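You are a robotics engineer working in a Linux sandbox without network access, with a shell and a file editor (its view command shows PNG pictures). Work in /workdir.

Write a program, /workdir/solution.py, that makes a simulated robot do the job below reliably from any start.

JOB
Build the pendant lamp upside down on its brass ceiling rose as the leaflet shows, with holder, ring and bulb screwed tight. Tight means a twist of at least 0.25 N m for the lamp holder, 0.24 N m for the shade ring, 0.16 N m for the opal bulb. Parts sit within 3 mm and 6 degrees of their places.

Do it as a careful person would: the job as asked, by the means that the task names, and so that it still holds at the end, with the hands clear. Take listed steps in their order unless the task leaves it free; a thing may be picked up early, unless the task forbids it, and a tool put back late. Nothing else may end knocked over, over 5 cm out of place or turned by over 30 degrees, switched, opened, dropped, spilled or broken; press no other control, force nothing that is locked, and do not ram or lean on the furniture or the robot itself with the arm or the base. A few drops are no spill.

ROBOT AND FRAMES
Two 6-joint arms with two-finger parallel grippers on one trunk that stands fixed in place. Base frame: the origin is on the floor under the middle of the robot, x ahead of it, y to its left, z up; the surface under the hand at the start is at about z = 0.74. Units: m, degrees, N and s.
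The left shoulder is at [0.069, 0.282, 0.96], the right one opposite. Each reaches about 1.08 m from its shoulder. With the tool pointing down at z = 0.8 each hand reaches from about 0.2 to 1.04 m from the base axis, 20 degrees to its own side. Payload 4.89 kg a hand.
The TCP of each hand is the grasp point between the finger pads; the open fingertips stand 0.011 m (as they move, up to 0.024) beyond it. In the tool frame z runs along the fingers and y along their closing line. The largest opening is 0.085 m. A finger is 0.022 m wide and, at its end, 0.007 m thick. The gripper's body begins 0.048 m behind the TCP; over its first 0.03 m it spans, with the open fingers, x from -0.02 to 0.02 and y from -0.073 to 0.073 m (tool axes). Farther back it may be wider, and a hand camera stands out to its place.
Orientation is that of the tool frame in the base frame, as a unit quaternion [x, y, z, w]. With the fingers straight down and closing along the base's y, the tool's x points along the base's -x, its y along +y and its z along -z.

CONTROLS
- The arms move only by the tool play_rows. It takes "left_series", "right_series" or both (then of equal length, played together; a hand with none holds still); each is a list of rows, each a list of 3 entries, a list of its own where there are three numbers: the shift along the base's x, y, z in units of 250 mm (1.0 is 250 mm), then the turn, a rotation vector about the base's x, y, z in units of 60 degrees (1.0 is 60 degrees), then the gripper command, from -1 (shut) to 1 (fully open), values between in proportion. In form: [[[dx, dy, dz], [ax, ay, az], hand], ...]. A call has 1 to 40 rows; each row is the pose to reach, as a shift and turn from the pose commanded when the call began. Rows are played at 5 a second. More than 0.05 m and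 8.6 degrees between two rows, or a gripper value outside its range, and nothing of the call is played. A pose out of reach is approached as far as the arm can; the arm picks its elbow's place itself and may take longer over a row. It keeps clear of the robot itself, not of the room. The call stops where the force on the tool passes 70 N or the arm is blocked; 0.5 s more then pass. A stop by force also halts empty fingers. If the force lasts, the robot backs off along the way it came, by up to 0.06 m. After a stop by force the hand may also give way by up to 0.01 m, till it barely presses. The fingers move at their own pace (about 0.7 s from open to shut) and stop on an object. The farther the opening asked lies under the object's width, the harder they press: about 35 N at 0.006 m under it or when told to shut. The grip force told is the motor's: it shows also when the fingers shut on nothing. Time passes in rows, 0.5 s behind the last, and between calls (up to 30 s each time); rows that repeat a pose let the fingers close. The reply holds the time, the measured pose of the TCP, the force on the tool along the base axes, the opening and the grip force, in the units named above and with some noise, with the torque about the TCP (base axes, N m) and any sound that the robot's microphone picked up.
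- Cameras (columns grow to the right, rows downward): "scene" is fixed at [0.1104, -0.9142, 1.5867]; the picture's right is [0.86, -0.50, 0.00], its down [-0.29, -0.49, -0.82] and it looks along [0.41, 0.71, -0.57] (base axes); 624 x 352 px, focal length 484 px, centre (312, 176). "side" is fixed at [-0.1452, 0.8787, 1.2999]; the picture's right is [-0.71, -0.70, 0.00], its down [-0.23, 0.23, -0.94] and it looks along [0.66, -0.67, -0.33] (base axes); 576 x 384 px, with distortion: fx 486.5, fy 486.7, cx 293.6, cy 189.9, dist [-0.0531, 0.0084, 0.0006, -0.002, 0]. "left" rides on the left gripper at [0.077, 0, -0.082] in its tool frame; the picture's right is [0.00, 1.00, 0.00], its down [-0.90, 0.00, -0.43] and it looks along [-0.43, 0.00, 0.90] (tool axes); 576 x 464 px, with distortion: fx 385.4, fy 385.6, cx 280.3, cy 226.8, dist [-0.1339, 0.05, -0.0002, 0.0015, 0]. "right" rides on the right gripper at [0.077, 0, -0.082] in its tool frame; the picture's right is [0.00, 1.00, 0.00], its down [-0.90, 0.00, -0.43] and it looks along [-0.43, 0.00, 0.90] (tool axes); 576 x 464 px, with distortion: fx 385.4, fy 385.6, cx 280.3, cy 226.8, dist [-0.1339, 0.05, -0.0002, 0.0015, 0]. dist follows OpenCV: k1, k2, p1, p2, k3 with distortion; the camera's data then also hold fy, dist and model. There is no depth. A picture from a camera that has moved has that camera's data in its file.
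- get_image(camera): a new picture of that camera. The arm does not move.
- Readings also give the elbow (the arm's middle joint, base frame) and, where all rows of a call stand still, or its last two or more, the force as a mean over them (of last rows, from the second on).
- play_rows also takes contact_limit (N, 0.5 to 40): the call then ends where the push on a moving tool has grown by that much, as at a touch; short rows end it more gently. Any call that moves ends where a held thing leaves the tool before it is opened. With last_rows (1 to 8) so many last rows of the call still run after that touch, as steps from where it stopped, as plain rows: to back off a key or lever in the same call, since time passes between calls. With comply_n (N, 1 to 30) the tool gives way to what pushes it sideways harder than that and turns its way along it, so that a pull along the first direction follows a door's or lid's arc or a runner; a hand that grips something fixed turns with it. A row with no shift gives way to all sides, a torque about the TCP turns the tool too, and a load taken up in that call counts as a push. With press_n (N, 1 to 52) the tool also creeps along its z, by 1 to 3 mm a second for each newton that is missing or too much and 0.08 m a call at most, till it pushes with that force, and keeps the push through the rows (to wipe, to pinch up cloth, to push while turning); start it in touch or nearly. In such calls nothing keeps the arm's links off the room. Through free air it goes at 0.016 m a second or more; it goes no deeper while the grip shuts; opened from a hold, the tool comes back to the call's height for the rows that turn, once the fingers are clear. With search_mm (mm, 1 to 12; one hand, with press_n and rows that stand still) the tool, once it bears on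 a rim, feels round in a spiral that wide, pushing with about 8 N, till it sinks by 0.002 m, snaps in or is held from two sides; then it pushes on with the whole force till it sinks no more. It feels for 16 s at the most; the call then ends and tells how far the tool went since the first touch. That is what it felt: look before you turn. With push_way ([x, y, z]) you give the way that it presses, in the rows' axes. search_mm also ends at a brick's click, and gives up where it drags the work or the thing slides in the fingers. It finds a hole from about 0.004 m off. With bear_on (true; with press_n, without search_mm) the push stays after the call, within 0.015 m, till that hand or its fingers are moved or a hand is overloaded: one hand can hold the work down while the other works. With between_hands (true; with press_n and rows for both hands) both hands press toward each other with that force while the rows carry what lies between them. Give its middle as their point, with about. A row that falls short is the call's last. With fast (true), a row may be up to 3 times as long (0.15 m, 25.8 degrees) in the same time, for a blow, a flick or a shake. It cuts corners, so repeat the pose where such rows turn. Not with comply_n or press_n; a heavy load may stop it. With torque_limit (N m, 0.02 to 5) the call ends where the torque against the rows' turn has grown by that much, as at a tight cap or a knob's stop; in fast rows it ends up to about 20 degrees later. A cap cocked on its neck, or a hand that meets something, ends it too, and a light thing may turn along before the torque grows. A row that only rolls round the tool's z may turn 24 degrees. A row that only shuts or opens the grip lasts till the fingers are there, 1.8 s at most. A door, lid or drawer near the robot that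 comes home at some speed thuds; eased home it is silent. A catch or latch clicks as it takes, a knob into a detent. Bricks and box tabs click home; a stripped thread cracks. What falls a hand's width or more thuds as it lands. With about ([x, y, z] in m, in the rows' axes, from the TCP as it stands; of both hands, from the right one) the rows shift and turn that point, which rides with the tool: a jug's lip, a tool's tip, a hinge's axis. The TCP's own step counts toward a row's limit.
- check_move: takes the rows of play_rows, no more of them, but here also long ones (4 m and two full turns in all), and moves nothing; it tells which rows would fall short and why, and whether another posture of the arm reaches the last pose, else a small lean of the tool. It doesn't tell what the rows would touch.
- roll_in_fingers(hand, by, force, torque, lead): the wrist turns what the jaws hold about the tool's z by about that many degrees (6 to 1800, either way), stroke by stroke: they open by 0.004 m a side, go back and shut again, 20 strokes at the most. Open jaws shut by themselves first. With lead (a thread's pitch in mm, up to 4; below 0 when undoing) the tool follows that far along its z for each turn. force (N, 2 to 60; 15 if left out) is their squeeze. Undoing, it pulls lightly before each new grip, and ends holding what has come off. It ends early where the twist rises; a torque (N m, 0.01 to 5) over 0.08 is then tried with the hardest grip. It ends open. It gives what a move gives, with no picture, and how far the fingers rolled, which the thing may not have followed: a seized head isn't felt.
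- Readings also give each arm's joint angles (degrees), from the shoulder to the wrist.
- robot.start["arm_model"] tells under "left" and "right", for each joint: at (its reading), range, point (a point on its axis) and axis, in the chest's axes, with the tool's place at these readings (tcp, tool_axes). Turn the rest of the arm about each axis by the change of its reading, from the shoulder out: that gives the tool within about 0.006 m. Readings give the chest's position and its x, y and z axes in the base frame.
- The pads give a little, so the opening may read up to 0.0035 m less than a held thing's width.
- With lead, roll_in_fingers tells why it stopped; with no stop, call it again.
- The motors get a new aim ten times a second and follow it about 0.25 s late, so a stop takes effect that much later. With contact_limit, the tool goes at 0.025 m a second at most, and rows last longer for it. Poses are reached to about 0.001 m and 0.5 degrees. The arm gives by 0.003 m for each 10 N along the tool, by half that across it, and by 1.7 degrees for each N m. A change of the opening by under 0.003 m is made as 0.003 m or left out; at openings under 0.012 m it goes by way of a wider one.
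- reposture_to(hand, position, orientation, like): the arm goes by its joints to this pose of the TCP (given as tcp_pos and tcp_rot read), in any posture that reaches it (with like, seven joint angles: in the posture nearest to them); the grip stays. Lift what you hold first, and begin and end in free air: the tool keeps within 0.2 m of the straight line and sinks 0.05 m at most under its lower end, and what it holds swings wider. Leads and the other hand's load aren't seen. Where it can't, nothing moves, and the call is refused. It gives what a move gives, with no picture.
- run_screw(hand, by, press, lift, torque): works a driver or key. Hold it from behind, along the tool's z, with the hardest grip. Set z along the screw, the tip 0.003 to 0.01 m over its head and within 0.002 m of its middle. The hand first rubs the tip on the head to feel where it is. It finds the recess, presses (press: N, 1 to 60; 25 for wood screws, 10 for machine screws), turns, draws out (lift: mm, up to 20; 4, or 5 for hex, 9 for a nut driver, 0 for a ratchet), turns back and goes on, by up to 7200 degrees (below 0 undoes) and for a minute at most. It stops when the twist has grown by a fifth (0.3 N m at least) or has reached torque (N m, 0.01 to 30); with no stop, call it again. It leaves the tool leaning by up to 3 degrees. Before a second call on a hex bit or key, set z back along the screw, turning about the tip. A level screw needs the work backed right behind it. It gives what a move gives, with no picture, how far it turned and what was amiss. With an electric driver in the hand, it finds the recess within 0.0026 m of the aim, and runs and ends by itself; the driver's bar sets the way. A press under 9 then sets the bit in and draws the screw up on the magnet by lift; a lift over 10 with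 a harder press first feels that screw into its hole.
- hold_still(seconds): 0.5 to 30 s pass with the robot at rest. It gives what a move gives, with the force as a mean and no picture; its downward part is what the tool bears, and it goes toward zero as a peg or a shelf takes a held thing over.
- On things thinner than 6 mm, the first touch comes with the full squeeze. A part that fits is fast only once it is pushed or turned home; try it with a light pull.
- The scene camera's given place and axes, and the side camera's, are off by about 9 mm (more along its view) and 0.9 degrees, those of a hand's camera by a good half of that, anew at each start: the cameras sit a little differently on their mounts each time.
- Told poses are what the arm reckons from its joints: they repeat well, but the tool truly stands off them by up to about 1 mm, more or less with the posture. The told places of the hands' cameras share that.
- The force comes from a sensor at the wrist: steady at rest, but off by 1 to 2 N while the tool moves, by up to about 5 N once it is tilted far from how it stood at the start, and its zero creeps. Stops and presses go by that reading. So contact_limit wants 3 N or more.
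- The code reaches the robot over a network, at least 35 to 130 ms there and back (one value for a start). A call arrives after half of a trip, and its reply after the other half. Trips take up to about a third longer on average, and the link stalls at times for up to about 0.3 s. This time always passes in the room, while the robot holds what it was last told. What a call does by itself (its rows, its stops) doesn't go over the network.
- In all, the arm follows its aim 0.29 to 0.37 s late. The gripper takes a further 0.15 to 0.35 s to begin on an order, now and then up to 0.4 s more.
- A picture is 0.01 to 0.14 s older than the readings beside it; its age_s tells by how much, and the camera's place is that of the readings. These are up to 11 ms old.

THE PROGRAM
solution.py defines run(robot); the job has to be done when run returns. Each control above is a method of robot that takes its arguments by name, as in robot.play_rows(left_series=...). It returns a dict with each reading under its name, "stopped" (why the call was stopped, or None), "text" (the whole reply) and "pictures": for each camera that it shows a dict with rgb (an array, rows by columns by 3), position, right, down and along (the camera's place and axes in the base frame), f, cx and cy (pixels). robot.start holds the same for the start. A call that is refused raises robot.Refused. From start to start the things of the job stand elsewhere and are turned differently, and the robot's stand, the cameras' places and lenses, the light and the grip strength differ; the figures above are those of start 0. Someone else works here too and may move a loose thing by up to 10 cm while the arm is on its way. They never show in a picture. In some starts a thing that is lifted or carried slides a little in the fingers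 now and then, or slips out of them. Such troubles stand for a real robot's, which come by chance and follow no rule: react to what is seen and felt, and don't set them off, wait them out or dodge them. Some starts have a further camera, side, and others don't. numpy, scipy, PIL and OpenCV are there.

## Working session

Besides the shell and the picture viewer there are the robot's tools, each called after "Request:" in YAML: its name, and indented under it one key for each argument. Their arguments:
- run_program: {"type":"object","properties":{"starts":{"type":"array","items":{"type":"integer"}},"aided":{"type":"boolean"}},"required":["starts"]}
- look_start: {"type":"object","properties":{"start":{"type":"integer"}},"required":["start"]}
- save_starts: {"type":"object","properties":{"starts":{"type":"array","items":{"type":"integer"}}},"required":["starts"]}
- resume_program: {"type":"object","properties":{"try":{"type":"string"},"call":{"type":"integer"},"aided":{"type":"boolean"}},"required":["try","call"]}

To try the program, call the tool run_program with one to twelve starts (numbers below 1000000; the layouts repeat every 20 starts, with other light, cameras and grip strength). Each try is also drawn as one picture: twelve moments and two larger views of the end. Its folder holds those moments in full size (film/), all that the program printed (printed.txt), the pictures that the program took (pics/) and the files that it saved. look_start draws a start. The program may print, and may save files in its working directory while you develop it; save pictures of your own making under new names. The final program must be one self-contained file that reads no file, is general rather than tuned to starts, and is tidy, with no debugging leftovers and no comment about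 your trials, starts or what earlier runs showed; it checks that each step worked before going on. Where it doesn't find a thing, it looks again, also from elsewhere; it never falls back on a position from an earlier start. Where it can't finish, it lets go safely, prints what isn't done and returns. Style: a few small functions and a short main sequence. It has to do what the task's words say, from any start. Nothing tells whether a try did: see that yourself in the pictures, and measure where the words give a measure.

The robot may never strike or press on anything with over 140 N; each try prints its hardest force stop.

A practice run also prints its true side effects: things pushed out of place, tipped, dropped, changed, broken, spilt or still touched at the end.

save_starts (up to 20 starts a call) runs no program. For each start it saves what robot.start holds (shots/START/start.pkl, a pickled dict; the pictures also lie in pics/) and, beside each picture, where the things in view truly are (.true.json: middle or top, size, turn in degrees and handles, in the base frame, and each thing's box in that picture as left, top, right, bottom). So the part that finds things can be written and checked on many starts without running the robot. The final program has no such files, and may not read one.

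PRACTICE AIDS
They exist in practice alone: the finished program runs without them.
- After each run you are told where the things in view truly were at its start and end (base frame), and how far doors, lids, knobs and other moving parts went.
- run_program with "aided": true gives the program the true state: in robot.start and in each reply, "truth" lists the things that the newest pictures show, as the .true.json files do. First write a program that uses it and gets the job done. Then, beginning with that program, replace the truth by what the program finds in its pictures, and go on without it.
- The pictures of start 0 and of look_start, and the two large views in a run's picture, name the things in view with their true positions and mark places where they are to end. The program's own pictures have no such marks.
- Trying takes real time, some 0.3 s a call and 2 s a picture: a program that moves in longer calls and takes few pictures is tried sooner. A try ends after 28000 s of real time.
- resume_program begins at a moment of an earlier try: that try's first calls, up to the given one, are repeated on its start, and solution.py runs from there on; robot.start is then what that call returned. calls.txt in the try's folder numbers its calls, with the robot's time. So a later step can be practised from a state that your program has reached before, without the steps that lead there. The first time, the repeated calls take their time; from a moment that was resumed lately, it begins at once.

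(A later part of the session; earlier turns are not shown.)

```bash
cd /workdir && cat src/a*.py src/b*.py
```

```text
"""Builds the pendant lamp upside down on its ceiling rose."""
from collections import namedtuple
from itertools import chain, permutations, product

import cv2
import numpy as np
from scipy.optimize import least_squares
from scipy.spatial import cKDTree
from scipy.spatial.transform import Rotation as Rot

MM = 0.001
TABLE = 0.74
X, Y, UP = np.eye(3)
DOWN = Rot.from_quat([0, 1, 0, 0])
CAMERA_AT = np.array([0.077, 0, -0.081])
CAMERA_AXES = np.array([[0, 1, 0], [-0.9027, 0, -0.4303], [-0.4303, 0, 0.9027]]).T

# Half sections of the turned parts in mm: radius, height, and 1 where the corner shows as a line
# (-1 where it runs round a square).
SECTIONS = {name: np.array(corners, float) for name, corners in {
    "rose": [(0, 0, 0), (54.6, 0.5, 0), (55.1, 11.7, 1), (45, 15, 0), (33, 17.5, 0), (22, 19, 1),
             (20.1, 21.9, 1), (4.8, 22, 0), (4.8, 97.6, 0), (4.3, 99, 1), (0, 99, 0)],
    "collar": [(5.5, 0, 0), (18, 0.7, 0), (18, 15, 0), (17.2, 16, 1), (5.9, 16, 0), (5.3, 15, 1)],
    "sleeve": [(5.4, 0, 0), (14, 0.8, 0), (14, 33.3, 1), (13.3, 34, 0), (5.9, 34, 0), (5.3, 33.3, 1)],
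    "spacer": [(5.3, 0, 0), (11.4, 0.7, 0), (11.5, 12.9, 0), (10.4, 14, 0), (6.2, 14, 0), (5.2, 13, 1)],
    "gallery": [(6, 0, 0), (27, 0, 0), (29, 2, 0), (29.1, 20, 1), (27, 20, 1), (27, 3, 0), (6.3, 3, 1)],
    "holder": [(0, 0, 0), (18.6, 1, 0), (18.6, 20.7, 0), (28, 20.7, 0), (28.1, 24.8, 1), (19.6, 25, 0),
               (19.6, 53.5, 0), (17.6, 56, 0), (14.5, 56, 0), (13.4, 54.8, 1), (13.4, 35.5, 0),
               (3.8, 35.5, 1), (0, 35.5, 0)],
    "ring": [(20.4, 0, 0), (26, 0.6, 0), (25.9, 14.6, 1), (23, 15, 0), (20.2, 14.2, 1)],
    "gasket": [(20.5, 0, 0), (27.7, 0.2, 0), (27.9, 3.9, 1), (20.2, 3.9, 1)],
    "shade": [(20.5, 0, 0), (40, 0, 0), (58, 6, 0), (73.6, 16.1, 0), (78.8, 27.1, 0), (80.3, 48, 1),
              (76.8, 48, 1), (75.5, 30, 0), (69, 18, 0), (56, 9, 0), (40, 3.7, 0), (20.5, 3.7, 1)],
    "bulb": [(0, 0, 0), (10, 0, 0), (12.6, 0.9, 0), (13.1, 19.6, 1), (13.7, 20, 0), (14.7, 25.2, 0),
             (22.3, 40.5, 0), (23.9, 51.5, 0), (20.3, 63, 0), (12, 71.3, 0), (0, 74.2, 0)],
    "block": [(13.4, 0, 0), (40, 0, -1), *((r, 24, -1) for r in (40, 34, 28, 21)), (13.5, 24, 1)],
    "board": [(0, 0, 0), (55, 0, 0), (55, 4, 0), (0, 4, 0)],
    "bar": [(0, 0, 0), *((8.5, z, 0) for z in range(0, 77, 4)), (0, 76, 0)],
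}.items()}

# How a part is held: the width between the pads, and how high and how far off its axis the fingertips are.
# Its rests are the tilts of its axis, each with the height of its foot, in which it may lie about.
Part = namedtuple("Part", "colour width tips off_axis rests")
PARTS = {
    "rose": Part("brass", 0.0096, 0.060, 0, [(0, 0)]),
    "collar": Part("brass", 0.036, 0.008, 0, [(0, 0), (90, 0.018), (25, 0.009)]),
    "sleeve": Part("walnut", 0.028, 0.012, 0, [(0, 0), (90, 0.014), (65, 0.014)]),
    "spacer": Part("black", 0.023, 0.004, 0, [(0, 0), (90, 0.0115), (20, 0.012)]),
    "gallery": Part("brass", 0.058, 0.005, 0, [(0, 0), (180, 0.02), (90, 0.029), (20, 0.01), (160, 0.029)]),
    "holder": Part("black", 0.039, 0.031, 0, [(0, 0), (180, 0.056), (106.5, 0.034), (64.5, 0.0164)]),
    "gasket": Part("white", 0.008, -0.001, 0.0235, [(0, 0.015), (0, 0), (20, 0.013), (10, 0.004), (60, 0.026)]),
    "shade": Part("green", 0.0035, 0.030, 0.0773, [(0, 0), (12, 0.009)]),
    "ring": Part("brass", 0.052, 0.006, 0, [(0, 0), (90, 0.026), (25, 0.011)]),
    "bulb": Part("white", 0.0478, 0.035, 0, [(77.4, 0.0128), (0, 0.004)]),
    "block": Part("oak", 0.06, 0.03, 0, [(0, 0)]),
}
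REVERSIBLE = ("collar", "sleeve", "spacer", "ring")
LEANS = (0, -6, -12, -18, -26, 12, 24)

# The leaflet's steps. Heights over the table: the mouth that the part's foot has to pass, where the foot
# comes to rest when lowered, and its seat. Then the least twist of a screwed part, and how far the hand may lean.
Step = namedtuple("Step", "kind mouth rest seat twist lean", defaults=(0, 40))
STEPS = [
    Step("collar", 0.099, 0.022, 0.022),
    Step("sleeve", 0.099, 0.038, 0.038),
    Step("spacer", 0.099, 0.072, 0.072),
    Step("gallery", 0.099, 0.086, 0.086),
    Step("holder", 0.099, 0.0936, 0.089, twist=0.25),
    Step("gasket", 0.145, 0.146, 0.114),
    Step("shade", 0.145, 0.118, 0.118),
    Step("gasket", 0.145, 0.146, 0.122, lean=20),
    Step("ring", 0.145, 0.137, 0.126, twist=0.24),
    Step("bulb", 0.145, 0.138, 0.127, twist=0.16),
]
INTO_BLOCK = Step("bulb", 0.024, 0.008, 0.004, lean=70)


# ---- Shapes

def unit(v):
    return v / (np.linalg.norm(v, axis=-1, keepdims=True) + 1e-12)


def turn(axis, degrees):
    return Rot.from_rotvec(unit(np.asarray(axis, float)) * degrees, degrees=True)


def apart(a, b):
    """Distance between two places as seen from above."""
    return np.linalg.norm((np.asarray(a) - b)[..., :2], axis=-1)


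def at_height(place, z):
    return np.array([place[0], place[1], z])


def tip_reach(gap):
    """How far the fingertips stand beyond the TCP at this opening."""
    return np.sqrt(0.057 ** 2 - (gap / 2 - 0.006) ** 2) - 0.033


def section_raster(section):
    raster = np.zeros((440, 360), np.uint8)
    cv2.fillPoly(raster, [np.round(section[:, :2] * 4 + [4, 8]).astype(np.int32)], 1)
    raster[:, :4] = raster[:, 4:5]
    return cv2.erode(raster, np.ones((3, 3), np.uint8)) > 0


RASTERS = {name: section_raster(section) for name, section in SECTIONS.items()}


class Body:
    """A turned part: the middle of its foot and the direction of its axis."""

    def __init__(self, kind, foot, axis=UP):
        self.kind, self.foot, self.axis = kind, np.array(foot, float), unit(np.array(axis, float))
        self.radius, self.height = SECTIONS[kind][:, :2].max(0) * MM
        self.middle = self.along(self.height / 2)
        self.tilt = np.degrees(np.arccos(np.clip(self.axis[2], -1, 1)))
        self.heading = np.degrees(np.arctan2(self.axis[1], self.axis[0]))
        side = unit(np.cross([0.001, 1, 0.002], self.axis))
        self.frame = np.c_[side, np.cross(self.axis, side), self.axis]
        self.support, self.score, self.view = 0.0, 0.0, None

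    def along(self, height):
        return self.foot + self.axis * height

    def moved(self, shift, spin=Rot.identity(), pivot=None):
        pivot = self.middle if pivot is None else pivot
        return Body(self.kind, pivot + shift + spin.apply(self.foot - pivot), spin.apply(self.axis))

    def flipped(self):
        return Body(self.kind, self.along(self.height), -self.axis)

    def contains(self, points):
        local = (points - self.foot) @ self.frame * 4 / MM
        rows = np.clip(local[..., 2] + 8.5, 0, 439).astype(int)
        return RASTERS[self.kind][rows, np.minimum(np.hypot(local[..., 0], local[..., 1]) + 4.5, 359).astype(int)]

    def rings(self, count=24):
        """Points round every corner of the section; of the bulb, round its glass alone."""
        angle = np.linspace(0, 2 * np.pi, count, endpoint=False)
        r, z, line = SECTIONS[self.kind].T[:, :, None] * MM
        r = np.where(line < 0, r / np.maximum(abs(np.cos(angle)), abs(np.sin(angle))), r)
        z = np.maximum(z, 0.02) if self.kind == "bulb" else z
        return self.foot + np.stack([r * np.cos(angle), r * np.sin(angle), z + 0 * angle], -1) @ self.frame.T

    def skin(self, count=24):
        """Points round the middle of every face."""
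        rings = self.rings(count)
        return (rings + np.roll(rings, 1, 0)) / 2

    def outline(self, eye):
        """Points and tangents of the lines that the part shows toward the eye, hidden ones included."""
        local = (eye - self.foot) @ self.frame / MM
        away, bearing = np.hypot(*local[:2]), np.arctan2(local[1], local[0])
        section = SECTIONS[self.kind]
        steps = np.roll(section, -1, 0) - section

        def faces(i, angle):
            outward, upward = away * np.cos(angle - bearing) - section[i, 0], local[2] - section[i, 1]
            return steps[i, 1] * outward > steps[i, 0] * upward

        found = []
        for i, ((r, z, line), (dr, dz, _)) in enumerate(zip(section, steps)):
            if line < 0:
                continue
            angle = np.linspace(0, 2 * np.pi, int(20 + 3 * r), endpoint=False)
            before, after = faces(i - 1, angle), faces(i, angle)
            found += [(r, z, a, 0, 0, 1) for a in angle[(before != after) | (before & (line > 0))] if r > 0]
            grazing = (dr * (local[2] - z) / dz + r) / away if dz else 2
            if abs(grazing) < 1 and r + r + dr > 0:
                count = max(1, int(np.hypot(dr, dz) / 2))
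                found += [(r + t * dr, z + t * dz, bearing + side * np.arccos(grazing), dr, dz, 0)
                          for t in (np.arange(count) + 0.5) / count for side in (1, -1)]
        r, z, angle, dr, dz, around = np.array(found).T
        c, s = np.cos(angle), np.sin(angle)
        points = self.foot + np.c_[r * c, r * s, z] * MM @ self.frame.T
        return points, unit(np.c_[dr * c - around * s, dr * s + around * c, dz]) @ self.frame.T


def resting(kind, floor=TABLE):
    """For each of a part's rests a list of the part in it, pointing all ways."""
    return [[Body(kind, UP * (floor + z), (turn(UP, yaw) * turn(Y, tilt)).apply(UP))
             for yaw in range(0, 360, 20 if tilt % 180 else 360)] for tilt, z in PARTS[kind].rests]


def lying_about(kind, things):
    """The same on the table and, where one of these things is the shade, in it."""
    floors = [TABLE] + [thing.foot[2] + 4 * MM for thing in things if thing.kind == "shade"]
    return [poses for floor in floors for poses in resting(kind, floor)]


def cloud(bodies):
    """Points all over these parts."""
    return np.vstack([points.reshape(-1, 3) for body in bodies
                      for points in (body.rings(64), body.skin(64), body.foot)])


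# ---- Seeing

class View:
    """A picture of a hand camera. The mount is the camera's shift and turn from its told place."""

    def __init__(self, picture, tcp, gap, mount, grey=None):
        self.picture, self.tcp, self.gap = picture, np.array(tcp), gap
        self.told = Rot.from_matrix(np.c_[picture["right"], picture["down"], picture["along"]]).as_matrix()
        self.tool = Rot.from_matrix(self.told @ CAMERA_AXES.T)
        self.set_mount(mount)
        self.tones = cv2.GaussianBlur(np.sqrt(picture["rgb"].astype(np.float32) + 4), (0, 0), 0.8)
        self.slopes = np.stack(np.gradient(self.tones, axis=(1, 0)), -1)
        self.open = self.past_fingers(1.2 * MM if mount.any() else 7 * MM)
        self.grey = np.median(self.tones[self.open], axis=0) if grey is None else grey
        self.colours = self.sort_colours()

    def set_mount(self, mount):
        self.axes = self.told @ Rot.from_rotvec(mount[3:]).as_matrix()
        self.eye = self.tcp + self.tool.apply(CAMERA_AT) + self.told @ mount[:3]

    def sort_colours(self):
        """A mask for each material, by its colour against the table's grey."""
        red, green, blue = np.moveaxis(2 * np.log(self.tones / self.grey), 2, 0)
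        light, ruddy, yellow = (red + green + blue) / 3, red - green, green - blue
        cold = ruddy < -0.14
        warm = ~cold & ((ruddy + yellow > 0.28) | (yellow > 0.2))
        dusk = cv2.blur(np.clip(light, -0.8, 0) * self.open, (101, 101)).clip(-0.3)
        masks = {"green": cold, "brass": warm & (yellow > 1.85 * ruddy),
                 "oak": warm & (yellow < 1.85 * ruddy) & (light > -0.7),
                 "walnut": warm & (yellow < 1.25 * ruddy) & (light < -0.15),
                 "black": ~warm & ~cold & (light < -0.55), "white": ~warm & ~cold & (light > 0.28 + dusk)}
        return {name: mask & self.open for name, mask in masks.items()}

    def past_fingers(self, margin):
        """The mask of the pixels that the gripper doesn't hide."""
        mask = np.ones(self.tones.shape[:2], np.uint8)
        pad, tip = self.gap / 2 - margin, tip_reach(self.gap) + margin
        finger = (0.011, [(pad, tip), (pad + 0.013 + 2 * margin, tip),
                          (pad, tip - 0.04), (pad + 0.019 + 2 * margin, tip - 0.04)])
        links = (0.016, [(pad + 0.001, tip - 0.039), (pad + 0.034 + 2 * margin, tip - 0.043),
                         (0.075, -0.05), (min(pad + 0.001, 0.02), -0.05)])
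        for side in (1, -1):
            for half, corners in (finger, links):
                box = [(x, side * y, z) for y, z in corners for x in (half + margin, -half - margin)]
                pixels = self.project(self.tcp + self.tool.apply(box)).astype(np.int32)
                cv2.fillConvexPoly(mask, cv2.convexHull(pixels), 0)
        mask[:3] = mask[-3:] = mask[:, :3] = mask[:, -3:] = 0
        return mask > 0

    def project(self, points):
        p = self.picture
        local = (points - self.eye) @ self.axes
        x, y = np.moveaxis(local[..., :2] / np.maximum(local[..., 2:], 0.005), -1, 0)
        k1, k2, p1, p2, k3 = p.get("dist", np.zeros(5))
        r = np.minimum(x * x + y * y, 1.5)
        gain = 1 + r * (k1 + r * (k2 + r * k3))
        u = x * gain + 2 * p1 * x * y + p2 * (r + 2 * x * x)
        v = y * gain + p1 * (r + 2 * y * y) + 2 * p2 * x * y
        return np.stack([u * p["f"] + p["cx"], v * p.get("fy", p["f"]) + p["cy"]], -1)

    def nudge(self, point, pixels):
        """The level shift that moves a point by so many pixels."""
        rates = (self.project(point + MM * np.array([X, Y])) - self.project(point)) / MM
        return np.r_[np.linalg.lstsq(rates.T, pixels, rcond=None)[0], 0]

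    def ground(self, pixel, z):
        """The place at this height that a pixel shows."""
        p = self.picture
        ray = self.axes @ [(pixel[0] - p["cx"]) / p["f"], (pixel[1] - p["cy"]) / p["f"], 1]
        place = self.eye + ray * (z - self.eye[2]) / min(ray[2], -0.1)
        return place + self.nudge(place, pixel - self.project(place))

    def shadow(self, body):
        """The mask of the pixels that a part covers."""
        mask, rings = np.zeros(self.open.shape, np.uint8), np.round(self.project(body.rings()) * 8).astype(np.int32)
        quads = np.stack([rings, np.roll(rings, 1, 0), np.roll(rings, (1, 1), (0, 1)), np.roll(rings, 1, 1)], 2)
        for quad in quads.reshape(-1, 4, 2):
            cv2.fillConvexPoly(mask, quad, 1, shift=3)
        return (mask > 0) & self.open

    def shows(self, body):
        """The share of a part that lies in the picture, clear of the fingers."""
        return read(self.open, self.project(body.rings())).mean()

    def sees(self, points, solids):
        """Which points are hidden neither by the gripper nor by these parts."""
        rays = points[:, None] + unit(self.eye - points)[:, None] * np.r_[1:30:0.7, 30:160:1.5][:, None] * MM
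        seen = read(self.open, self.project(points))
        for solid in solids:
            seen[seen] = ~solid.contains(rays[seen]).any(1)
        return seen

    def paint(self, body, others=()):
        """The share of a part's visible faces that has its colour."""
        skin = body.skin()
        pixels = self.project(skin)
        areas = abs(np.linalg.det(np.stack([pixels - self.project(body.rings()), pixels - np.roll(pixels, 1, 1)], -1)))
        areas *= self.sees(skin.reshape(-1, 3), [body, *others]).reshape(areas.shape)
        return (areas * read(self.colours[PARTS[body.kind].colour], pixels)).sum() / max(areas.sum(), 1)

    def lines(self, body, others=()):
        """The visible points of a part's outline, their pixels, and the outline's normals there."""
        points, tangents = body.outline(self.eye)
        seen = self.sees(points, [body, *others])
        points, pixels = points[seen], self.project(points[seen])
        ahead = unit(self.project(points + 0.1 * MM * tangents[seen]) - pixels)
        return points, pixels, ahead[:, ::-1] * [1, -1]

    def edges(self, pixels, normals, width):
        """Along each normal: how many pixels off the likeliest edge lies, and a weight for it."""
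        if not len(pixels):
            return np.zeros(0), np.zeros(0)
        offsets = np.arange(-width - 1, width + 1.01, 0.25)
        spots = (pixels[:, None] + normals[:, None] * offsets[:, None]).astype(np.float32)
        tones = cv2.remap(self.tones, spots[..., 0], spots[..., 1], cv2.INTER_CUBIC, borderMode=cv2.BORDER_REPLICATE)
        rise = np.linalg.norm(tones[:, 4:] - tones[:, :-4], axis=2)
        before, here, after, offsets = rise[:, :-2], rise[:, 1:-1], rise[:, 2:], offsets[3:-3]
        peaks = (here >= before) & (here > after)
        best = np.arange(len(pixels)), (peaks * here * np.exp(-(offsets / width) ** 2)).argmax(1)
        fine = 0.125 * (before - after)[best] / np.minimum((before - 2 * here + after)[best], -1e-6)
        return offsets[best[1]] + fine * peaks[best], np.clip(here[best] / 0.4 - 0.25, 0, 1) * peaks[best]

    def pull(self, points, normals, pivot):
        """Pixels along the normals for each unit of shift and of turn about the pivot."""
        rates = (self.project(points[:, None] + 1e-5 * np.eye(3)) - self.project(points)[:, None]) / 1e-5
        across = (rates * normals[:, None]).sum(2)
        return np.c_[across, np.cross(points - pivot, across)]


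def read(image, pixels):
    """The image's values at these pixels, or at the nearest of its border."""
    columns = np.clip(pixels[..., 0] + 0.5, 0, image.shape[1] - 1).astype(int)
    return image[np.clip(pixels[..., 1] + 0.5, 0, image.shape[0] - 1).astype(int), columns]


def freedoms(shifts=(), turns=()):
    """Ways in which a part may be off, one to a row, each as long as is likely (m, degrees)."""
    return np.array([np.r_[s, 0, 0, 0] for s in shifts] + [np.r_[0, 0, 0, np.radians(t)] for t in turns])


def slide(view, body, first, second, others=()):
    """Shifts a part by up to these two vectors to where its outline best meets the picture's edges."""
    points, pixels, normals = view.lines(body, others)
    if len(points) < 10:
        return body
    keep = slice(None, None, 1 + len(points) // 150)
    moves = [view.project(points[keep] + way) - pixels[keep] for way in (first, second)]
    counts = [2 * int(min(np.linalg.norm(m, axis=1).mean() / 1.3, 22)) + 3 for m in moves]
    a, b = (g.ravel() for g in np.meshgrid(*[np.linspace(-1, 1, n) for n in counts]))
    slopes = read(view.slopes, pixels[keep] + a[:, None, None] * moves[0] + b[:, None, None] * moves[1])
    across, along = (np.linalg.norm(np.einsum("gpcd,pd->gpc", slopes, n), axis=2)
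                     for n in (normals[keep], normals[keep, ::-1] * [1, -1]))
    best = np.tanh(np.maximum(across - along, 0) / 0.7).mean(1).argmax()
    return body.moved(a[best] * first + b[best] * second)


def fit(view, body, ways, others=()):
    """Moves a part in the given ways onto the edges; its support is the share of its outline found."""
    widths = (3, 2, 1.5, 1.5)
    if body.kind == "shade":  # so large that the least tilt shows
        ways, widths = np.r_[ways, freedoms([UP * MM], [X, Y])], (8, 5, 3, 2, 1.5)
    total, support = np.zeros(len(ways)), 0.0
    for width in widths:
        points, pixels, normals = view.lines(body, others)
        if len(points) < 20:
            return body.moved(0)
        rates, step = view.pull(points, normals, body.middle) @ ways.T, 0 * total
        offsets, strength = view.edges(pixels, normals, width)
        for _ in range(4):
            weighted = rates.T * strength / (1 + ((offsets - rates @ step) / (0.3 * width)) ** 2)
            step = np.linalg.solve(weighted @ rates + np.eye(len(ways)), weighted @ offsets - total)
        total, twist = total + step, step @ ways
        body = body.moved(twist[:3], Rot.from_rotvec(twist[3:]))
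        support = np.mean(strength * (abs(offsets - rates @ step) < 0.9))
    body.support, body.view = support, view
    return body


def overlap(a, b):
    return np.count_nonzero(a & b) / max(np.count_nonzero(a | b), 1)


def cover(view, body, centre):
    """Shifts a part, level, till the middle of its shadow lies on a pixel."""
    body = body.moved(view.ground(centre, body.middle[2]) - body.middle)
    for _ in range(2):
        sums = cv2.moments(view.shadow(body).view(np.uint8))
        if sums["m00"]:
            body = body.moved(view.nudge(body.middle, centre - np.array([sums["m10"], sums["m01"]]) / sums["m00"]))
    return body


def refine(view, body, reach, others=()):
    """A resting part, moved level onto its edges in the picture."""
    new = fit(view, slide(view, body, X * reach, Y * reach, others), freedoms([X * 0.01, Y * 0.01], [UP * 10]), others)
    level = Body(body.kind, at_height(new.foot, body.foot[2]), body.axis if body.tilt < 1 else new.axis)
    level.support, level.view = new.support, view
    return level


def refine_freely(view, body, reach, others=()):
    """The same, but at any height and slant if that fits clearly better: a fallen part may lean on something."""
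    free = level = refine(view, body, reach, others)
    for _ in range(0 if body.kind in ("rose", "block") else 3):
        free = fit(view, free, freedoms(np.eye(3) * 5 * MM, np.eye(3) * 3), others)
    differs = abs(free.middle[2] - level.middle[2]) > 2.5 * MM or free.axis @ level.axis < 0.993
    possible = cloud([free])[:, 2].min() > TABLE - 6 * MM
    return free if differs and possible and free.support > level.support + 0.1 else level


def unexplained(view, colour, things):
    """The mask of a colour, without what these things account for."""
    known = np.zeros(view.open.shape, np.uint8)
    for thing in sorted(things, key=lambda thing: thing.foot[2]):
        known[view.shadow(thing)] = PARTS[thing.kind].colour == colour
    return view.colours[colour] & (cv2.dilate(known, np.ones((5, 5))) == 0)


def sightings(view, poses, others=(), improve=refine):
    """The patches of a part's colour that have its shape too, as parts scored by how well they match."""
    colour = unexplained(view, PARTS[poses[0].kind].colour, others)
    _, labels, stats, centres = cv2.connectedComponentsWithStats(colour.view(np.uint8))
    for label in np.flatnonzero(stats[1:, 4] > 60) + 1:
        place = view.ground(centres[label], poses[0].middle[2])
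        across = np.ptp(view.project(poses[0].moved(place - poses[0].middle).rings()), axis=(0, 1)).max()
        if not 0.55 < stats[label, 2:4].max() / across < 1.6:
            continue
        patch = labels == label
        body = max((cover(view, pose, centres[label]) for pose in poses), key=lambda b: overlap(view.shadow(b), patch))
        if overlap(view.shadow(body), patch) > 0.25:
            body = improve(view, body, min(body.radius / 2, 0.014), others)
            body.score = body.support * np.sqrt(overlap(view.shadow(body), patch)) * view.shows(body)
            yield body


def landmarks(views, shapes, *details):
    """The sightings in these pictures in groups, one for each thing, the surest first."""
    groups, seen = [], [body for view in views for poses in shapes for body in sightings(view, poses, *details)]
    for body in sorted(seen, key=lambda body: -body.score):
        near = [group for group in groups if apart(group[0].middle, body.middle) < max(group[0].radius, 0.025)]
        if body.score > 0.3 and not near:
            groups.append([body])
        elif body.score > 0.3 and near[0][0].kind == body.kind:
            near[0].append(body)
    return groups


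def marks(body, width):
    """Points of a sighted thing, their pixels, and the weighted ways in which these count.

    They are its middle and, in a close picture, its outline as found within so many pixels.
    """
    view, middle = body.view, np.array([body.along(0.015)] * 2)
    if not width or np.linalg.norm(view.eye - body.foot) > 0.3:
        return middle, view.project(middle), np.eye(2)
    points, pixels, normals = view.lines(body)
    offsets, strength = view.edges(pixels, normals, width)
    return points, pixels + normals * offsets[:, None], 0.2 * normals * strength[:, None]


def solve_mount(views, groups, width):
    """The camera's mount with which each thing shows at one place from all sides, the things, and the usual miss."""
    seen = [(i, body, *marks(body, width)) for i, group in enumerate(groups) for body in group]

    def misses(guess):
        for view in views:
            view.set_mount(guess[:6])
        places, found = guess[6:].reshape(-1, 2), [guess[:6] * 30]
        for i, body, points, pixels, ways in seen:
            shown = body.view.project(points + at_height(places[i] - body.foot[:2], 0))
            found.append(((shown - pixels) * ways).sum(1))
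        return np.concatenate(found)

    first = np.concatenate([np.zeros(6)] + [group[0].foot[:2] for group in groups])
    best = least_squares(misses, first, loss="soft_l1", f_scale=0.3, x_scale=MM).x
    things = [group[0].moved(at_height(place - group[0].foot[:2], 0))
              for group, place in zip(groups, best[6:].reshape(-1, 2))]
    return best[:6], things, np.percentile(abs(misses(best)), 80)


def calibrate(views):
    """The mount from the things in these pictures, or None where they don't agree on one."""
    shapes = [resting(kind)[0] for kind in PARTS if kind not in ("bulb", "gasket")]
    groups, misses = [group for group in landmarks(views, shapes) if group[0].score > 0.6], []
    for width, reach in (0, 4 * MM), (0, 2 * MM), (0, 0), (3, MM), (1.5, 0):
        if not groups:
            return None
        mount, things, miss = solve_mount(views, groups, width)
        misses.append(miss)
        if reach:
            groups = [[refine(view, thing, reach) for view in views if view.shows(thing) > 0.6] for thing in things]
            groups = list(filter(None, ([body for body in group if body.support > 0.6] for group in groups)))
    used = {body.view for body in chain(*groups)}
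    return mount if max(misses[2:]) < 0.7 and len(used) >= len(views) - 1 else None
```

```bash
cd /workdir && cat src/c*.py
```

```text
# ---- The arms

class Trouble(Exception):
    """A step didn't work."""


def need(condition, complaint):
    if not condition:
        raise Trouble(complaint)


def hand_balls(gap):
    """Centres and radii of balls that fill the hand, in the tool's frame."""
    pad, tip = gap / 2, tip_reach(gap)
    finger = [(x, pad + 0.004, tip - z, 0.0045 + z / 12) for x in (-0.007, 0.007) for z in (0.004, 0.014, 0.026)]
    finger += [(0, pad + 0.02, tip - 0.058, 0.019), (0, 0.054, -0.072, 0.019)]
    trunk = [(0, 0, -0.07, 0.022), (0.082, 0, -0.098, 0.022), (-0.045, 0, -0.1, 0.022)]
    wrist = [(0, 0, z, 0.042) for z in (-0.13, -0.165, -0.2, -0.242)]
    return np.r_[finger, np.multiply(finger, [1, -1, 1, 1]), trunk, wrist]


class Arm:
    """One arm, moved by absolute poses of its TCP. What it holds is a part in the tool's frame."""

    def __init__(self, robot, side):
        self.robot, self.side, self.sign = robot, side, 1 if side == "left" else -1
        self.mount, self.grey, self.held, self.source = np.zeros(6), None, None, None
        self.note(robot.start)
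        self.aim, self.aim_rot, self.opening = self.pos, self.rot, self.gap
        self.shoulder = np.add(robot.start["arm_model"][side]["point"][0], robot.start["chest position"])
        self.home = self.shoulder + [0.42, 0.06 * self.sign, 0.12]

    def note(self, reply):
        def reading(name):
            return np.array(reply[f"{self.side}_{name}"], float)
        self.reply = reply
        self.pos, self.rot = reading("tcp_pos"), Rot.from_quat(reading("tcp_rot"))
        self.force, self.torque = reading("wrist_force"), reading("ft_torque")
        self.gap, self.squeeze = float(reading("finger_gap")), float(reading("grip_force"))
        self.wrist = self.sign * reading("joint angles")[-1]

    def wrist_joint(self, pos, rot):
        """For a pose: the first wrist joint's place from the shoulder, its axis, and the link from it to the hand."""
        ahead = rot.apply(UP)
        centre = pos - 0.242 * ahead - self.shoulder
        bearing = np.arctan2(centre[1], centre[0]) + self.sign * np.arcsin(0.133 / max(apart(centre, 0), 0.14))
        across = np.array([-np.sin(bearing), np.cos(bearing), 0])
        link = unit(np.cross(ahead, across))
        return centre - 0.1 * link, across, link

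    def posture(self, pos, rot):
        """How far a pose stretches the two long links, and how far it turns the wrist to the left."""
        (joint, across, link), (back, _, ahead) = self.wrist_joint(pos, rot), rot.as_matrix().T
        wrist = np.degrees(np.arctan2(np.cross(link, back) @ ahead, -link @ back))
        return np.linalg.norm(np.cross(joint, across)), wrist

    def crowding(self, tree, pos, rot, gap):
        """How near the hand and wrist, as a set of balls, come to the table and to the points in this tree."""
        joint, across, _ = self.wrist_joint(pos, rot)
        balls = hand_balls(gap)
        centres = np.r_[pos + rot.apply(balls[:, :3]),
                        self.shoulder + joint + self.sign * np.outer([0, 0.07, 0.14], across)]
        radii = np.r_[balls[:, 3], [0.045] * 3]
        room = np.minimum(tree.query(centres)[0], np.where(radii > 0.01, centres[:, 2] - TABLE, 1)) - radii
        return np.sum(40 * np.maximum(0.012 + radii / 2 - room, 0) + 1000 * np.maximum(0.002 + radii / 8 - room, 0))

    def strain(self, pos, rot):
        """How awkward a pose is; 100 and more where it is out of reach."""
        stretch, wrist = self.posture(pos, rot)
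        beyond = stretch > 0.808 or abs(wrist) > 168
        return stretch + 100 * max(stretch - 0.785, 0) + (wrist / 120) ** 2 + 100 * beyond

    def in_reach(self, pos, rot):
        """This place, drawn toward the shoulder as far as need be."""
        inward = unit(at_height(self.shoulder - pos, 0))
        return pos + inward * 1.1 * max(self.posture(pos, rot)[0] - 0.8, 0)

    def play(self, steps, **options):
        """Plays (shift, turn in degrees) rows from the aimed pose; tells whether all were played."""
        grip = float(np.clip(self.opening / 0.0425 - 1, -1, 1))
        rows = [[(shift / 0.25).tolist(), (spin / 60).tolist(), grip] for shift, spin in steps]
        self.note(self.robot.play_rows(**{f"{self.side}_series": rows}, **options))
        self.aim, self.aim_rot = self.aim + steps[-1][0], Rot.from_rotvec(steps[-1][1], degrees=True) * self.aim_rot
        strayed = np.linalg.norm(self.aim - self.pos) > 1.5 * MM or (self.aim_rot * self.rot.inv()).magnitude() > 0.02
        if self.reply["stopped"] or (strayed and np.linalg.norm(self.force) < 3):
            self.aim, self.aim_rot = self.pos, self.rot
        elif "press_n" in options:
            self.aim = self.pos - UP * (1 + 0.3 * self.force[2]) * MM
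        return not self.reply["stopped"]

    def go(self, pos, rot=None, speed=0.2, **options):
        """Goes straight to a pose. With a contact limit, it tells whether it went all the way."""
        rot = self.aim_rot if rot is None else rot
        while True:
            shift, spin = pos - self.aim, (rot * self.aim_rot.inv()).as_rotvec(degrees=True)
            count = int(max(np.linalg.norm(shift) / speed, np.linalg.norm(spin) / 40) * 5) + 1
            done = self.play([(shift * i / count, spin * i / count) for i in range(1, min(count, 40) + 1)], **options)
            need(done or options, f"the {self.side} arm {self.reply['stopped']}")
            if count <= 40 or not done:
                return done

    def rise(self, z):
        """Goes up to a height, straight as far as the arm reaches."""
        heights = np.linspace(self.aim[2], z, int(abs(z - self.aim[2]) / 0.025) + 2)[1:]
        if z > self.aim[2] + MM:
            way = [(self.in_reach(at_height(self.aim, height), self.aim_rot) - self.aim, np.zeros(3))
                   for height in heights]
            need(self.play(way), f"the {self.side} arm {self.reply['stopped']}")

    def settle(self, pos, rot):
        """Goes to a pose and takes out what the joints' friction leaves."""
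        self.go(pos, rot, speed=0.08)
        for _ in range(3):
            if apart(pos, self.pos) < 0.25 * MM:
                break
            self.go(self.aim + 0.8 * at_height(pos - self.pos, 0))
        need(apart(pos, self.pos) < 2.5 * MM, f"the {self.side} arm falls short")

    def touch_down(self, z):
        """Lowers the TCP toward a height till it meets something; tells whether it got there."""
        return self.go(at_height(self.aim, z), speed=0.015, contact_limit=4)

    def spin(self, degrees, pace=20, **options):
        """Turns the tool to the left about its own axis."""
        count, axis = int(abs(degrees) / pace) + 1, -self.aim_rot.apply(UP)
        return self.play([(np.zeros(3), axis * degrees * i / count) for i in range(1, count + 1)], **options)

    def stay(self, rows=1, **options):
        return self.play([(np.zeros(3), np.zeros(3))] * rows, **options)

    def open(self, opening):
        self.opening, self.held = opening, None
        self.stay()
        self.aim, self.aim_rot = self.pos, self.rot

    def pinch(self, opening):
        """Drives the fingers toward an opening and waits till they press."""
        self.opening = opening
        self.stay()
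        self.stay(3)

    def shut_on(self, kind):
        """Shuts the fingers on a part, on the bulb no harder than need be."""
        for opening in PARTS[kind].width - np.array([4.5, 7.6, 10.7]) * MM if kind == "bulb" else (0, 0):
            self.pinch(opening)
            if self.squeeze > 13:
                break
        need(self.grips(kind), f"the fingers didn't get hold of the {kind}")

    def grips(self, kind):
        return self.squeeze > 8 and self.gap > 1.5 * MM and abs(self.gap - PARTS[kind].width) < 5 * MM

    def load(self):
        """What it holds, in the base frame."""
        return self.held.moved(self.pos, self.rot, np.zeros(3))

    def look(self):
        """A picture from the hand's camera, once the arm has come to rest."""
        self.stay()
        picture = self.robot.get_image(camera=self.side)["pictures"][self.side]
        view = View(picture, self.pos, self.gap, self.mount, self.grey)
        self.grey = view.grey
        return view


def obstacles(bodies):
    """A search tree of points on these parts and in the space under them."""
    points = cloud(bodies)
    points = np.vstack([points - UP * drop for drop in np.arange(0, 0.17, 0.006)])
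    return cKDTree(np.unique(np.round(points[points[:, 2] > TABLE] / (2 * MM)), axis=0) * 2 * MM)
```

```bash
cd /workdir && sed -n 1,310p src/d*.py
```

```text
# ---- Finding the things

class Bench:
    """The two arms and what is known of the table: the lamp from its rose up, and the loose things."""

    def __init__(self, robot):
        self.arms = [Arm(robot, "left"), Arm(robot, "right")]
        self.troubles = (Trouble, ValueError, robot.Refused)
        self.lamp, self.loose, self.boards = [], [], []
        self.tried, self.refuted = [], []  # in the present step: turns of the hand, sightings that didn't hold
        self.top, self.spots = TABLE + 0.1, None

    def things(self):
        return self.lamp + self.loose + self.boards

    def known(self, kind):
        return [body for body in self.loose if body.kind == kind]

    def lacks(self, kind):
        return sum(body.kind == kind for body in self.lamp + self.loose) < 1 + (kind == "gasket")

    def travel(self, arm, pos, rot, opening=0.085):
        """Sends the other arm home and takes this one to a pose."""
        for other in self.arms:
            if other is not arm and np.linalg.norm(other.pos - other.home) > 0.01:
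                self.hop(other, other.home, DOWN)
        self.hop(arm, pos, rot, opening)

    def hop(self, arm, pos, rot, opening=0.085):
        """Goes up, over the top of everything and down again. Empty fingers take the opening on the way."""
        hang = 0 if arm.held is None else max(-r.apply(cloud([arm.held]))[:, 2].min() for r in (rot, arm.rot))
        ceiling = self.top + max(hang, 0.025) + 0.02 if apart(arm.aim, pos) > 0.01 else max(pos[2], arm.aim[2])
        over, wrist = arm.in_reach(at_height(pos, max(ceiling, pos[2])), rot), arm.posture(pos, rot)[1]
        arm.rise(ceiling)
        arm.opening = arm.opening if arm.held else opening
        if abs(wrist - arm.wrist) > 100:  # the short way round might run the wrist into its stop
            arm.spin(-arm.wrist, pace=8 if arm.held else 20)
            arm.go(over, rot * turn(UP, wrist), speed=0.1 if arm.held else 0.2)
        arm.go(over, rot, speed=0.1 if arm.held else 0.2)
        if np.linalg.norm(arm.aim - pos) > 2 * MM:
            need(arm.go(pos, rot, contact_limit=8), f"the {arm.side} hand met something on its way down")

    def survey(self, arm, sweep=0):
        """Pictures of the arm's half of the table; each sweep takes them from other places."""
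        x, z, ys = [(0.62, 0.45, (0.24, 0.42, 0.06)),
                    (0.72, 0.38, (0.5, 0.32, 0.14, -0.04)),
                    (0.52, 0.38, (0.48, 0.26, 0.02))][sweep]
        rot, views = turn(Y, 15) * DOWN, []
        for y in ys:
            self.travel(arm, np.array([x, y * arm.sign, TABLE + z]) - rot.apply(CAMERA_AT), rot)
            views.append(arm.look())
        return views

    def take_stock(self, groups, enough):
        """Updates the loose things from the groups of sightings that score enough."""
        seen = sorted((group[0] for group in groups if group[0].score > enough), key=lambda body: -body.score)
        candidates, self.loose = seen + self.loose, []
        for body in candidates:
            new = all(apart(other.middle, body.middle) > 0.035 for other in self.known(body.kind))
            if new and self.lacks(body.kind):
                self.loose.append(body)

    def sweeps(self, near):
        """Surveys, one after the other, first by the arm that is nearer to a place."""
        for sweep in range(3):
            for arm in sorted(self.arms, key=lambda arm: apart(arm.shoulder, near)):
                yield self.survey(arm, sweep)

    def search(self, kind, near=X):
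        """Looks for a part, if its place isn't known. It may lie any way, on the table or in the lamp's shade."""
        if not self.lacks(kind):
            return
        shapes, groups = lying_about(kind, self.lamp), []
        for views, enough in zip(self.sweeps(near), (0.7, 0.55, 0.55, 0.45, 0.45, 0.35)):
            self.take_stock(landmarks(views, [[body] for body in self.loose], self.lamp), 0.65)
            others = self.lamp + [body for body in self.loose if body.kind != kind]
            for body in chain(*landmarks(views, shapes, others, refine_freely)):
                doubts = sum(apart(old.foot, body.foot) < 0.01 and old.axis @ body.axis > 0.9 for old in self.refuted)
                body.score *= 0.8 ** min(doubts, 3)
                groups.append([body])
            self.take_stock(groups, enough)
            if not self.lacks(kind):
                break
        need(self.known(kind), f"the {kind} is nowhere to be seen")


def gasket_board(gaskets):
    """The board under the gaskets, roughly: each lies on a bar that runs across it."""
    for gasket, other in permutations(gaskets, 2):
        foot, across = at_height(gasket.foot, TABLE), unit(np.cross(UP, gasket.foot - other.foot))
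        yield Body("board", foot)
        yield Body("bar", foot + UP * 0.009 - across * 0.038, across)


def spots_among(things):
    """A grid of places on the table between the outermost things."""
    middles = np.array([thing.middle[:2] for thing in things])
    xs, ys = (np.arange(low + 0.03, high - 0.03, 0.005) for low, high in zip(middles.min(0), middles.max(0)))
    return np.array([(x, y, TABLE) for x in xs for y in ys] + [(*middles.mean(0), TABLE)])


def get_bearings(bench):
    """Learns how each hand's camera sits on its mount, and where the things are."""
    pictures = []
    for arm in bench.arms:
        bench.hop(arm, arm.home, DOWN)
    for arm in bench.arms:
        for sweep in range(3):
            views = bench.survey(arm, sweep)
            groups = landmarks(views, [resting(kind)[0] for kind in ("rose", "gallery", "block", "ring")])
            things = sorted((group[0] for group in groups), key=lambda body: body.kind != "rose")
            for thing in things[sweep:sweep + 1]:
                hub = arm.in_reach(at_height(thing.foot, TABLE + 0.2), DOWN) - UP * 0.055
                for yaw in (-80, 0, 80):
                    bench.travel(arm, hub, turn(UP, yaw) * DOWN)
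                    views.append(arm.look())
            mount = calibrate(views) if things[sweep:] else None
            if mount is not None:
                break
        need(mount is not None, f"the {arm.side} camera's pictures don't agree")
        arm.mount = mount
        pictures += [View(view.picture, view.tcp, view.gap, mount, view.grey) for view in views]
    bench.take_stock(landmarks(pictures, [resting(kind)[0] for kind in PARTS]), 0.5)
    need(bench.loose, "no parts are in sight")
    bench.boards, bench.spots = list(gasket_board(bench.known("gasket"))), spots_among(bench.loose)


# ---- Taking parts up

def spread(kind):
    """The opening with which the fingers go round a part."""
    return PARTS[kind].width + {"gasket": 0.011, "bulb": 0.012}.get(kind, 0.016)


def side_grasps(body):
    """Poses of the TCP in which a part that doesn't stand can be taken to be turned up, each with a cost."""
    round_head = body.kind == "bulb"
    centre = body.along({"bulb": 0.0515, "holder": 0.009 if body.tilt > 140 else 0.041}.get(body.kind, body.height / 2))
    beyond = tip_reach(PARTS[body.kind].width) - (0.013 if round_head else 0.003)
    if round_head:
        swivels = [(turn(UP, skew), abs(skew) / 8) for skew in range(-36, 37, 12)]
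    else:
        ends = (0, 180) if body.kind in REVERSIBLE else [0]
        swivels = [(turn(body.axis, roll) * turn(UP, end), 0) for roll in range(0, 360, 15) for end in ends]
    for lean, flip, (swivel, cost) in product(range(0, 50, 10), (0, 180), swivels):
        rot = swivel * turn(UP, body.heading) * turn(Y, lean) * turn(UP, flip) * DOWN
        _, askew, steep = rot.as_matrix()[2]
        if abs(askew) < 0.3 and steep < -0.7:
            cost += (40 - lean) / 8 + 8 * abs(askew) + 6 * (bool(flip) == round_head)
            yield centre - rot.apply(UP) * beyond, rot, cost


def top_grasps(body):
    """The same for a standing part."""
    part, slant = PARTS[body.kind], turn(np.cross(UP, body.axis), body.tilt)
    for lean, yaw, side in product(LEANS, range(0, 360, 15), {part.off_axis, -part.off_axis}):
        rot = slant * turn(UP, yaw) * turn(Y, lean) * DOWN
        tips = body.along(part.tips + 0.008 * abs(np.sin(np.radians(lean)))) + rot.apply(Y * side)
        yield tips - rot.apply(UP) * tip_reach(part.width), rot, abs(lean) / 5 - 200 * rot.apply(Y * side)[2]


def gasket_grasps(body):
    """The same for a gasket: by its wall, at its high side, as square to it as there is room for the fingertips."""
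    part, slants = PARTS[body.kind], np.arange(body.tilt, -1, -12)
    for slant, lean, yaw, side in product(slants, LEANS, range(0, 360, 15), {part.off_axis, -part.off_axis}):
        rot, askew = turn(np.cross(UP, body.axis), slant) * turn(UP, yaw) * turn(Y, lean) * DOWN, body.tilt - slant
        outward = unit(np.cross(body.axis, np.cross(rot.apply(Y), body.axis))) * side
        tips = body.along(part.tips) + outward - UP * askew * 0.1 * MM
        lowest = tips[2] - abs(rot.as_matrix()[2, :2]) @ [0.011, spread(body.kind) / 2 + 0.007]
        cost = abs(lean) + askew / 8 + max(slant - 35, 0) / 3 - 200 * outward[2]
        yield tips - rot.apply(UP) * tip_reach(part.width), rot, cost + 1500 * max(TABLE - 2 * MM - lowest, 0)


def upright_pose(held, foot, yaw, most=70):
    """The pose of the TCP that stands a held part at a place, as upright as a lean of so many degrees allows."""
    lean = Rot.align_vectors([UP], [DOWN.apply(held.axis)])[0].as_rotvec(degrees=True)
    rot = turn(UP, yaw) * turn(lean, min(np.linalg.norm(lean), most)) * DOWN
    return foot - rot.apply(held.foot), rot


def plan_grasp(bench, body, goal):
    """The cost, arm and pose with which a part is best taken, to be stood up at the goal."""
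    tree, options = obstacles([thing for thing in bench.things() if thing is not body]), []
    grasps = top_grasps if body.tilt < 35 or body.kind == "shade" else side_grasps
    for pos, rot, cost in gasket_grasps(body) if body.kind == "gasket" else grasps(body):
        cost += 3 * sum(max(1 - (rot * old.inv()).magnitude(), 0) for old in bench.tried)
        held = body.moved(-pos, rot.inv(), pos)
        ends = [upright_pose(held, goal, yaw) for yaw in (-60, -20, 20, 60)]
        for arm in bench.arms:
            strain = arm.strain(pos + UP * 0.06, rot) + min(arm.strain(*end) for end in ends)
            options.append((cost + strain + arm.crowding(tree, pos, rot, spread(body.kind)), arm, pos, rot))
    return min(options, key=lambda option: option[0])


def recognise(view, body, others):
    """The part in a close picture, in whichever rest it lies near its supposed place, or None."""
    guesses = [body, body.flipped()] if body.kind in ("gallery", "holder") else [body]
    found = [refine_freely(view, guess, 8 * MM, others) for guess in guesses]
    if found[0].support < 0.75:
        for poses in lying_about(body.kind, others):
            seen = sightings(view, poses, others, refine_freely)
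            found += [new for new in seen if apart(new.middle, body.middle) < 0.04]
    best = max(found, key=lambda new: new.support)
    return best if best.support > 0.5 and view.paint(best, others) > 0.25 else None


def approach(bench, kind, goal=None):
    """Brings an open hand over a loose part and looks; returns the arm, the part and the pose to take it in."""
    bench.search(kind)
    for _ in range(5):
        old = min(bench.known(kind), key=lambda body: apart(body.middle, X if goal is None else goal))
        cost, arm, pos, rot = plan_grasp(bench, old, old.foot if goal is None else goal)
        if cost < 100:
            bench.travel(arm, at_height(pos, cloud([old])[:, 2].max() + 0.055), rot, spread(kind))
        bench.loose.remove(old)
        need(cost < 100, f"the {kind} is out of reach")
        body = recognise(arm.look(), old, bench.lamp + bench.loose)
        if body is None:
            bench.tried.append(rot)
            bench.refuted.append(old)
            bench.search(kind, old.middle)
            continue
        bench.loose.append(body)
        spin = Rot.align_vectors([body.axis], [old.axis])[0]
        pos, rot = body.foot + spin.apply(pos - old.foot), spin * rot
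        if apart(body.middle, old.middle) < 0.008 and spin.magnitude() < 0.2 and arm.strain(pos, rot) < 100:
            return arm, body, pos, rot
    raise Trouble(f"the {kind} isn't where it seems to be")


def pick(bench, kind, goal):
    """Takes a loose part up; returns the arm that holds it."""
    arm, body, pos, rot = approach(bench, kind, goal)
    bench.tried.append(rot)
    floor = TABLE - rot.apply(UP)[2] * tip_reach(PARTS[kind].width)
    arm.settle(at_height(pos, arm.pos[2] - 0.02), rot)
    arm.touch_down(pos[2] if pos[2] > floor + 2 * MM else floor - 0.5 * MM)
    need(arm.pos[2] < max(pos[2], floor) + 3 * MM, f"the fingers met something on their way to the {kind}")
    arm.shut_on(kind)
    held = body.moved(-arm.pos, arm.rot.inv(), arm.pos)
    arm.held, arm.source = held.flipped() if kind in REVERSIBLE and held.axis[2] > 0 else held, (pos, rot)
    bench.loose.remove(body)
    arm.go(arm.aim + UP * 0.06, speed=0.06)
    need(arm.grips(kind), f"the {kind} slipped out of the fingers")
    return arm


def set_down(bench, arm, z):
    """Lowers what the hand holds to where the TCP has this height, and lets go."""
    arm.touch_down(z - 4 * MM)
    bench.loose.append(arm.load())
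    arm.open(arm.gap + 0.014)


def tip_up(bench, arm):
    """Sets the held part down where the table is clear, turned toward upright as far as the hand may lean."""
    tree, options = obstacles(bench.things()), []
    room = np.minimum(tree.query(bench.spots)[0], 0.1)
    spot = bench.spots[np.argmax(room - 0.2 * abs(apart(bench.spots, arm.shoulder) - 0.62))]
    for most, yaw in product((50, 40, 30), range(-180, 180, 15)):
        pos, rot = upright_pose(arm.held, spot, yaw, most)
        pos[2] = TABLE - rot.apply(cloud([arm.held]))[:, 2].min()
        cost = arm.strain(pos, rot) + arm.crowding(tree, pos, rot, spread(arm.held.kind))
        options.append((cost + (rot * arm.rot.inv()).magnitude() - most / 5, pos, rot))
    _, pos, rot = min(options, key=lambda option: option[0])
    bench.travel(arm, pos + UP * 0.03, rot)
    set_down(bench, arm, pos[2])


def fetch(bench, kind, goal):
    """Takes a part up from above; one that has fallen over is first stood up, a quarter turn at a time."""
    for _ in range(5):
        arm = pick(bench, kind, goal)
        if arm.held.tilt > 150:
            return arm
        tip_up(bench, arm)
    raise Trouble(f"the {kind} doesn't stay on its foot")


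# ---- Fitting parts

def check_hold(arm, view, others):
    """Measures how the part now sits in the fingers; returns it in the base frame, without support if unseen."""
    x, y, z = view.tool.as_matrix().T
    old = best = arm.held.moved(view.tcp, view.tool, np.zeros(3))
    pivot, rock = view.tcp + z * {"bulb": 0.008, "gasket": 0.021}.get(old.kind, 0.016), 2 * (old.kind == "gasket")
    slips = np.random.default_rng(0).normal(size=(80, 4)) * np.linspace(0, 1, 80)[:, None] * [7 * MM, 35, 6, 10 * rock]
    for sag, swing, twist, cock in slips:
        guess = old.moved(-UP * abs(sag), turn(y, swing) * turn(z, twist) * turn(x, cock), pivot)
        guess = slide(view, guess, x * 4 * MM, y * 2 * MM, others)
        guess = fit(view, guess, freedoms([x * 3 * MM, y * 2 * MM, z * 2 * MM], [y * 3, x * (1 + rock)]), others)
        if guess.support > max(best.support + 0.04, 0.58):
            best = guess
        if best.support > 0.7:
            break
    arm.held = best.moved(-view.tcp, view.tool.inv(), view.tcp)
    return best


def follow(view, stack, others=()):
    """Shifts a stack of parts to where the picture shows it; tells whether it does."""
    guide = next((i for i, body in enumerate(stack) if body.kind == "holder"), 0)
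    widest, found = np.argmax([body.radius for body in stack]), False
    for i in (widest, guide):
        rest = [*stack[:i], *stack[i + 1:], *others]
        new = refine(view, stack[i], MM if found else 8 * MM, rest)
        if new.support > 0.55 and view.paint(new, rest) > 0.3:
            stack[:], found = [body.moved(new.foot - stack[i].foot) for body in stack], True
    return found
```

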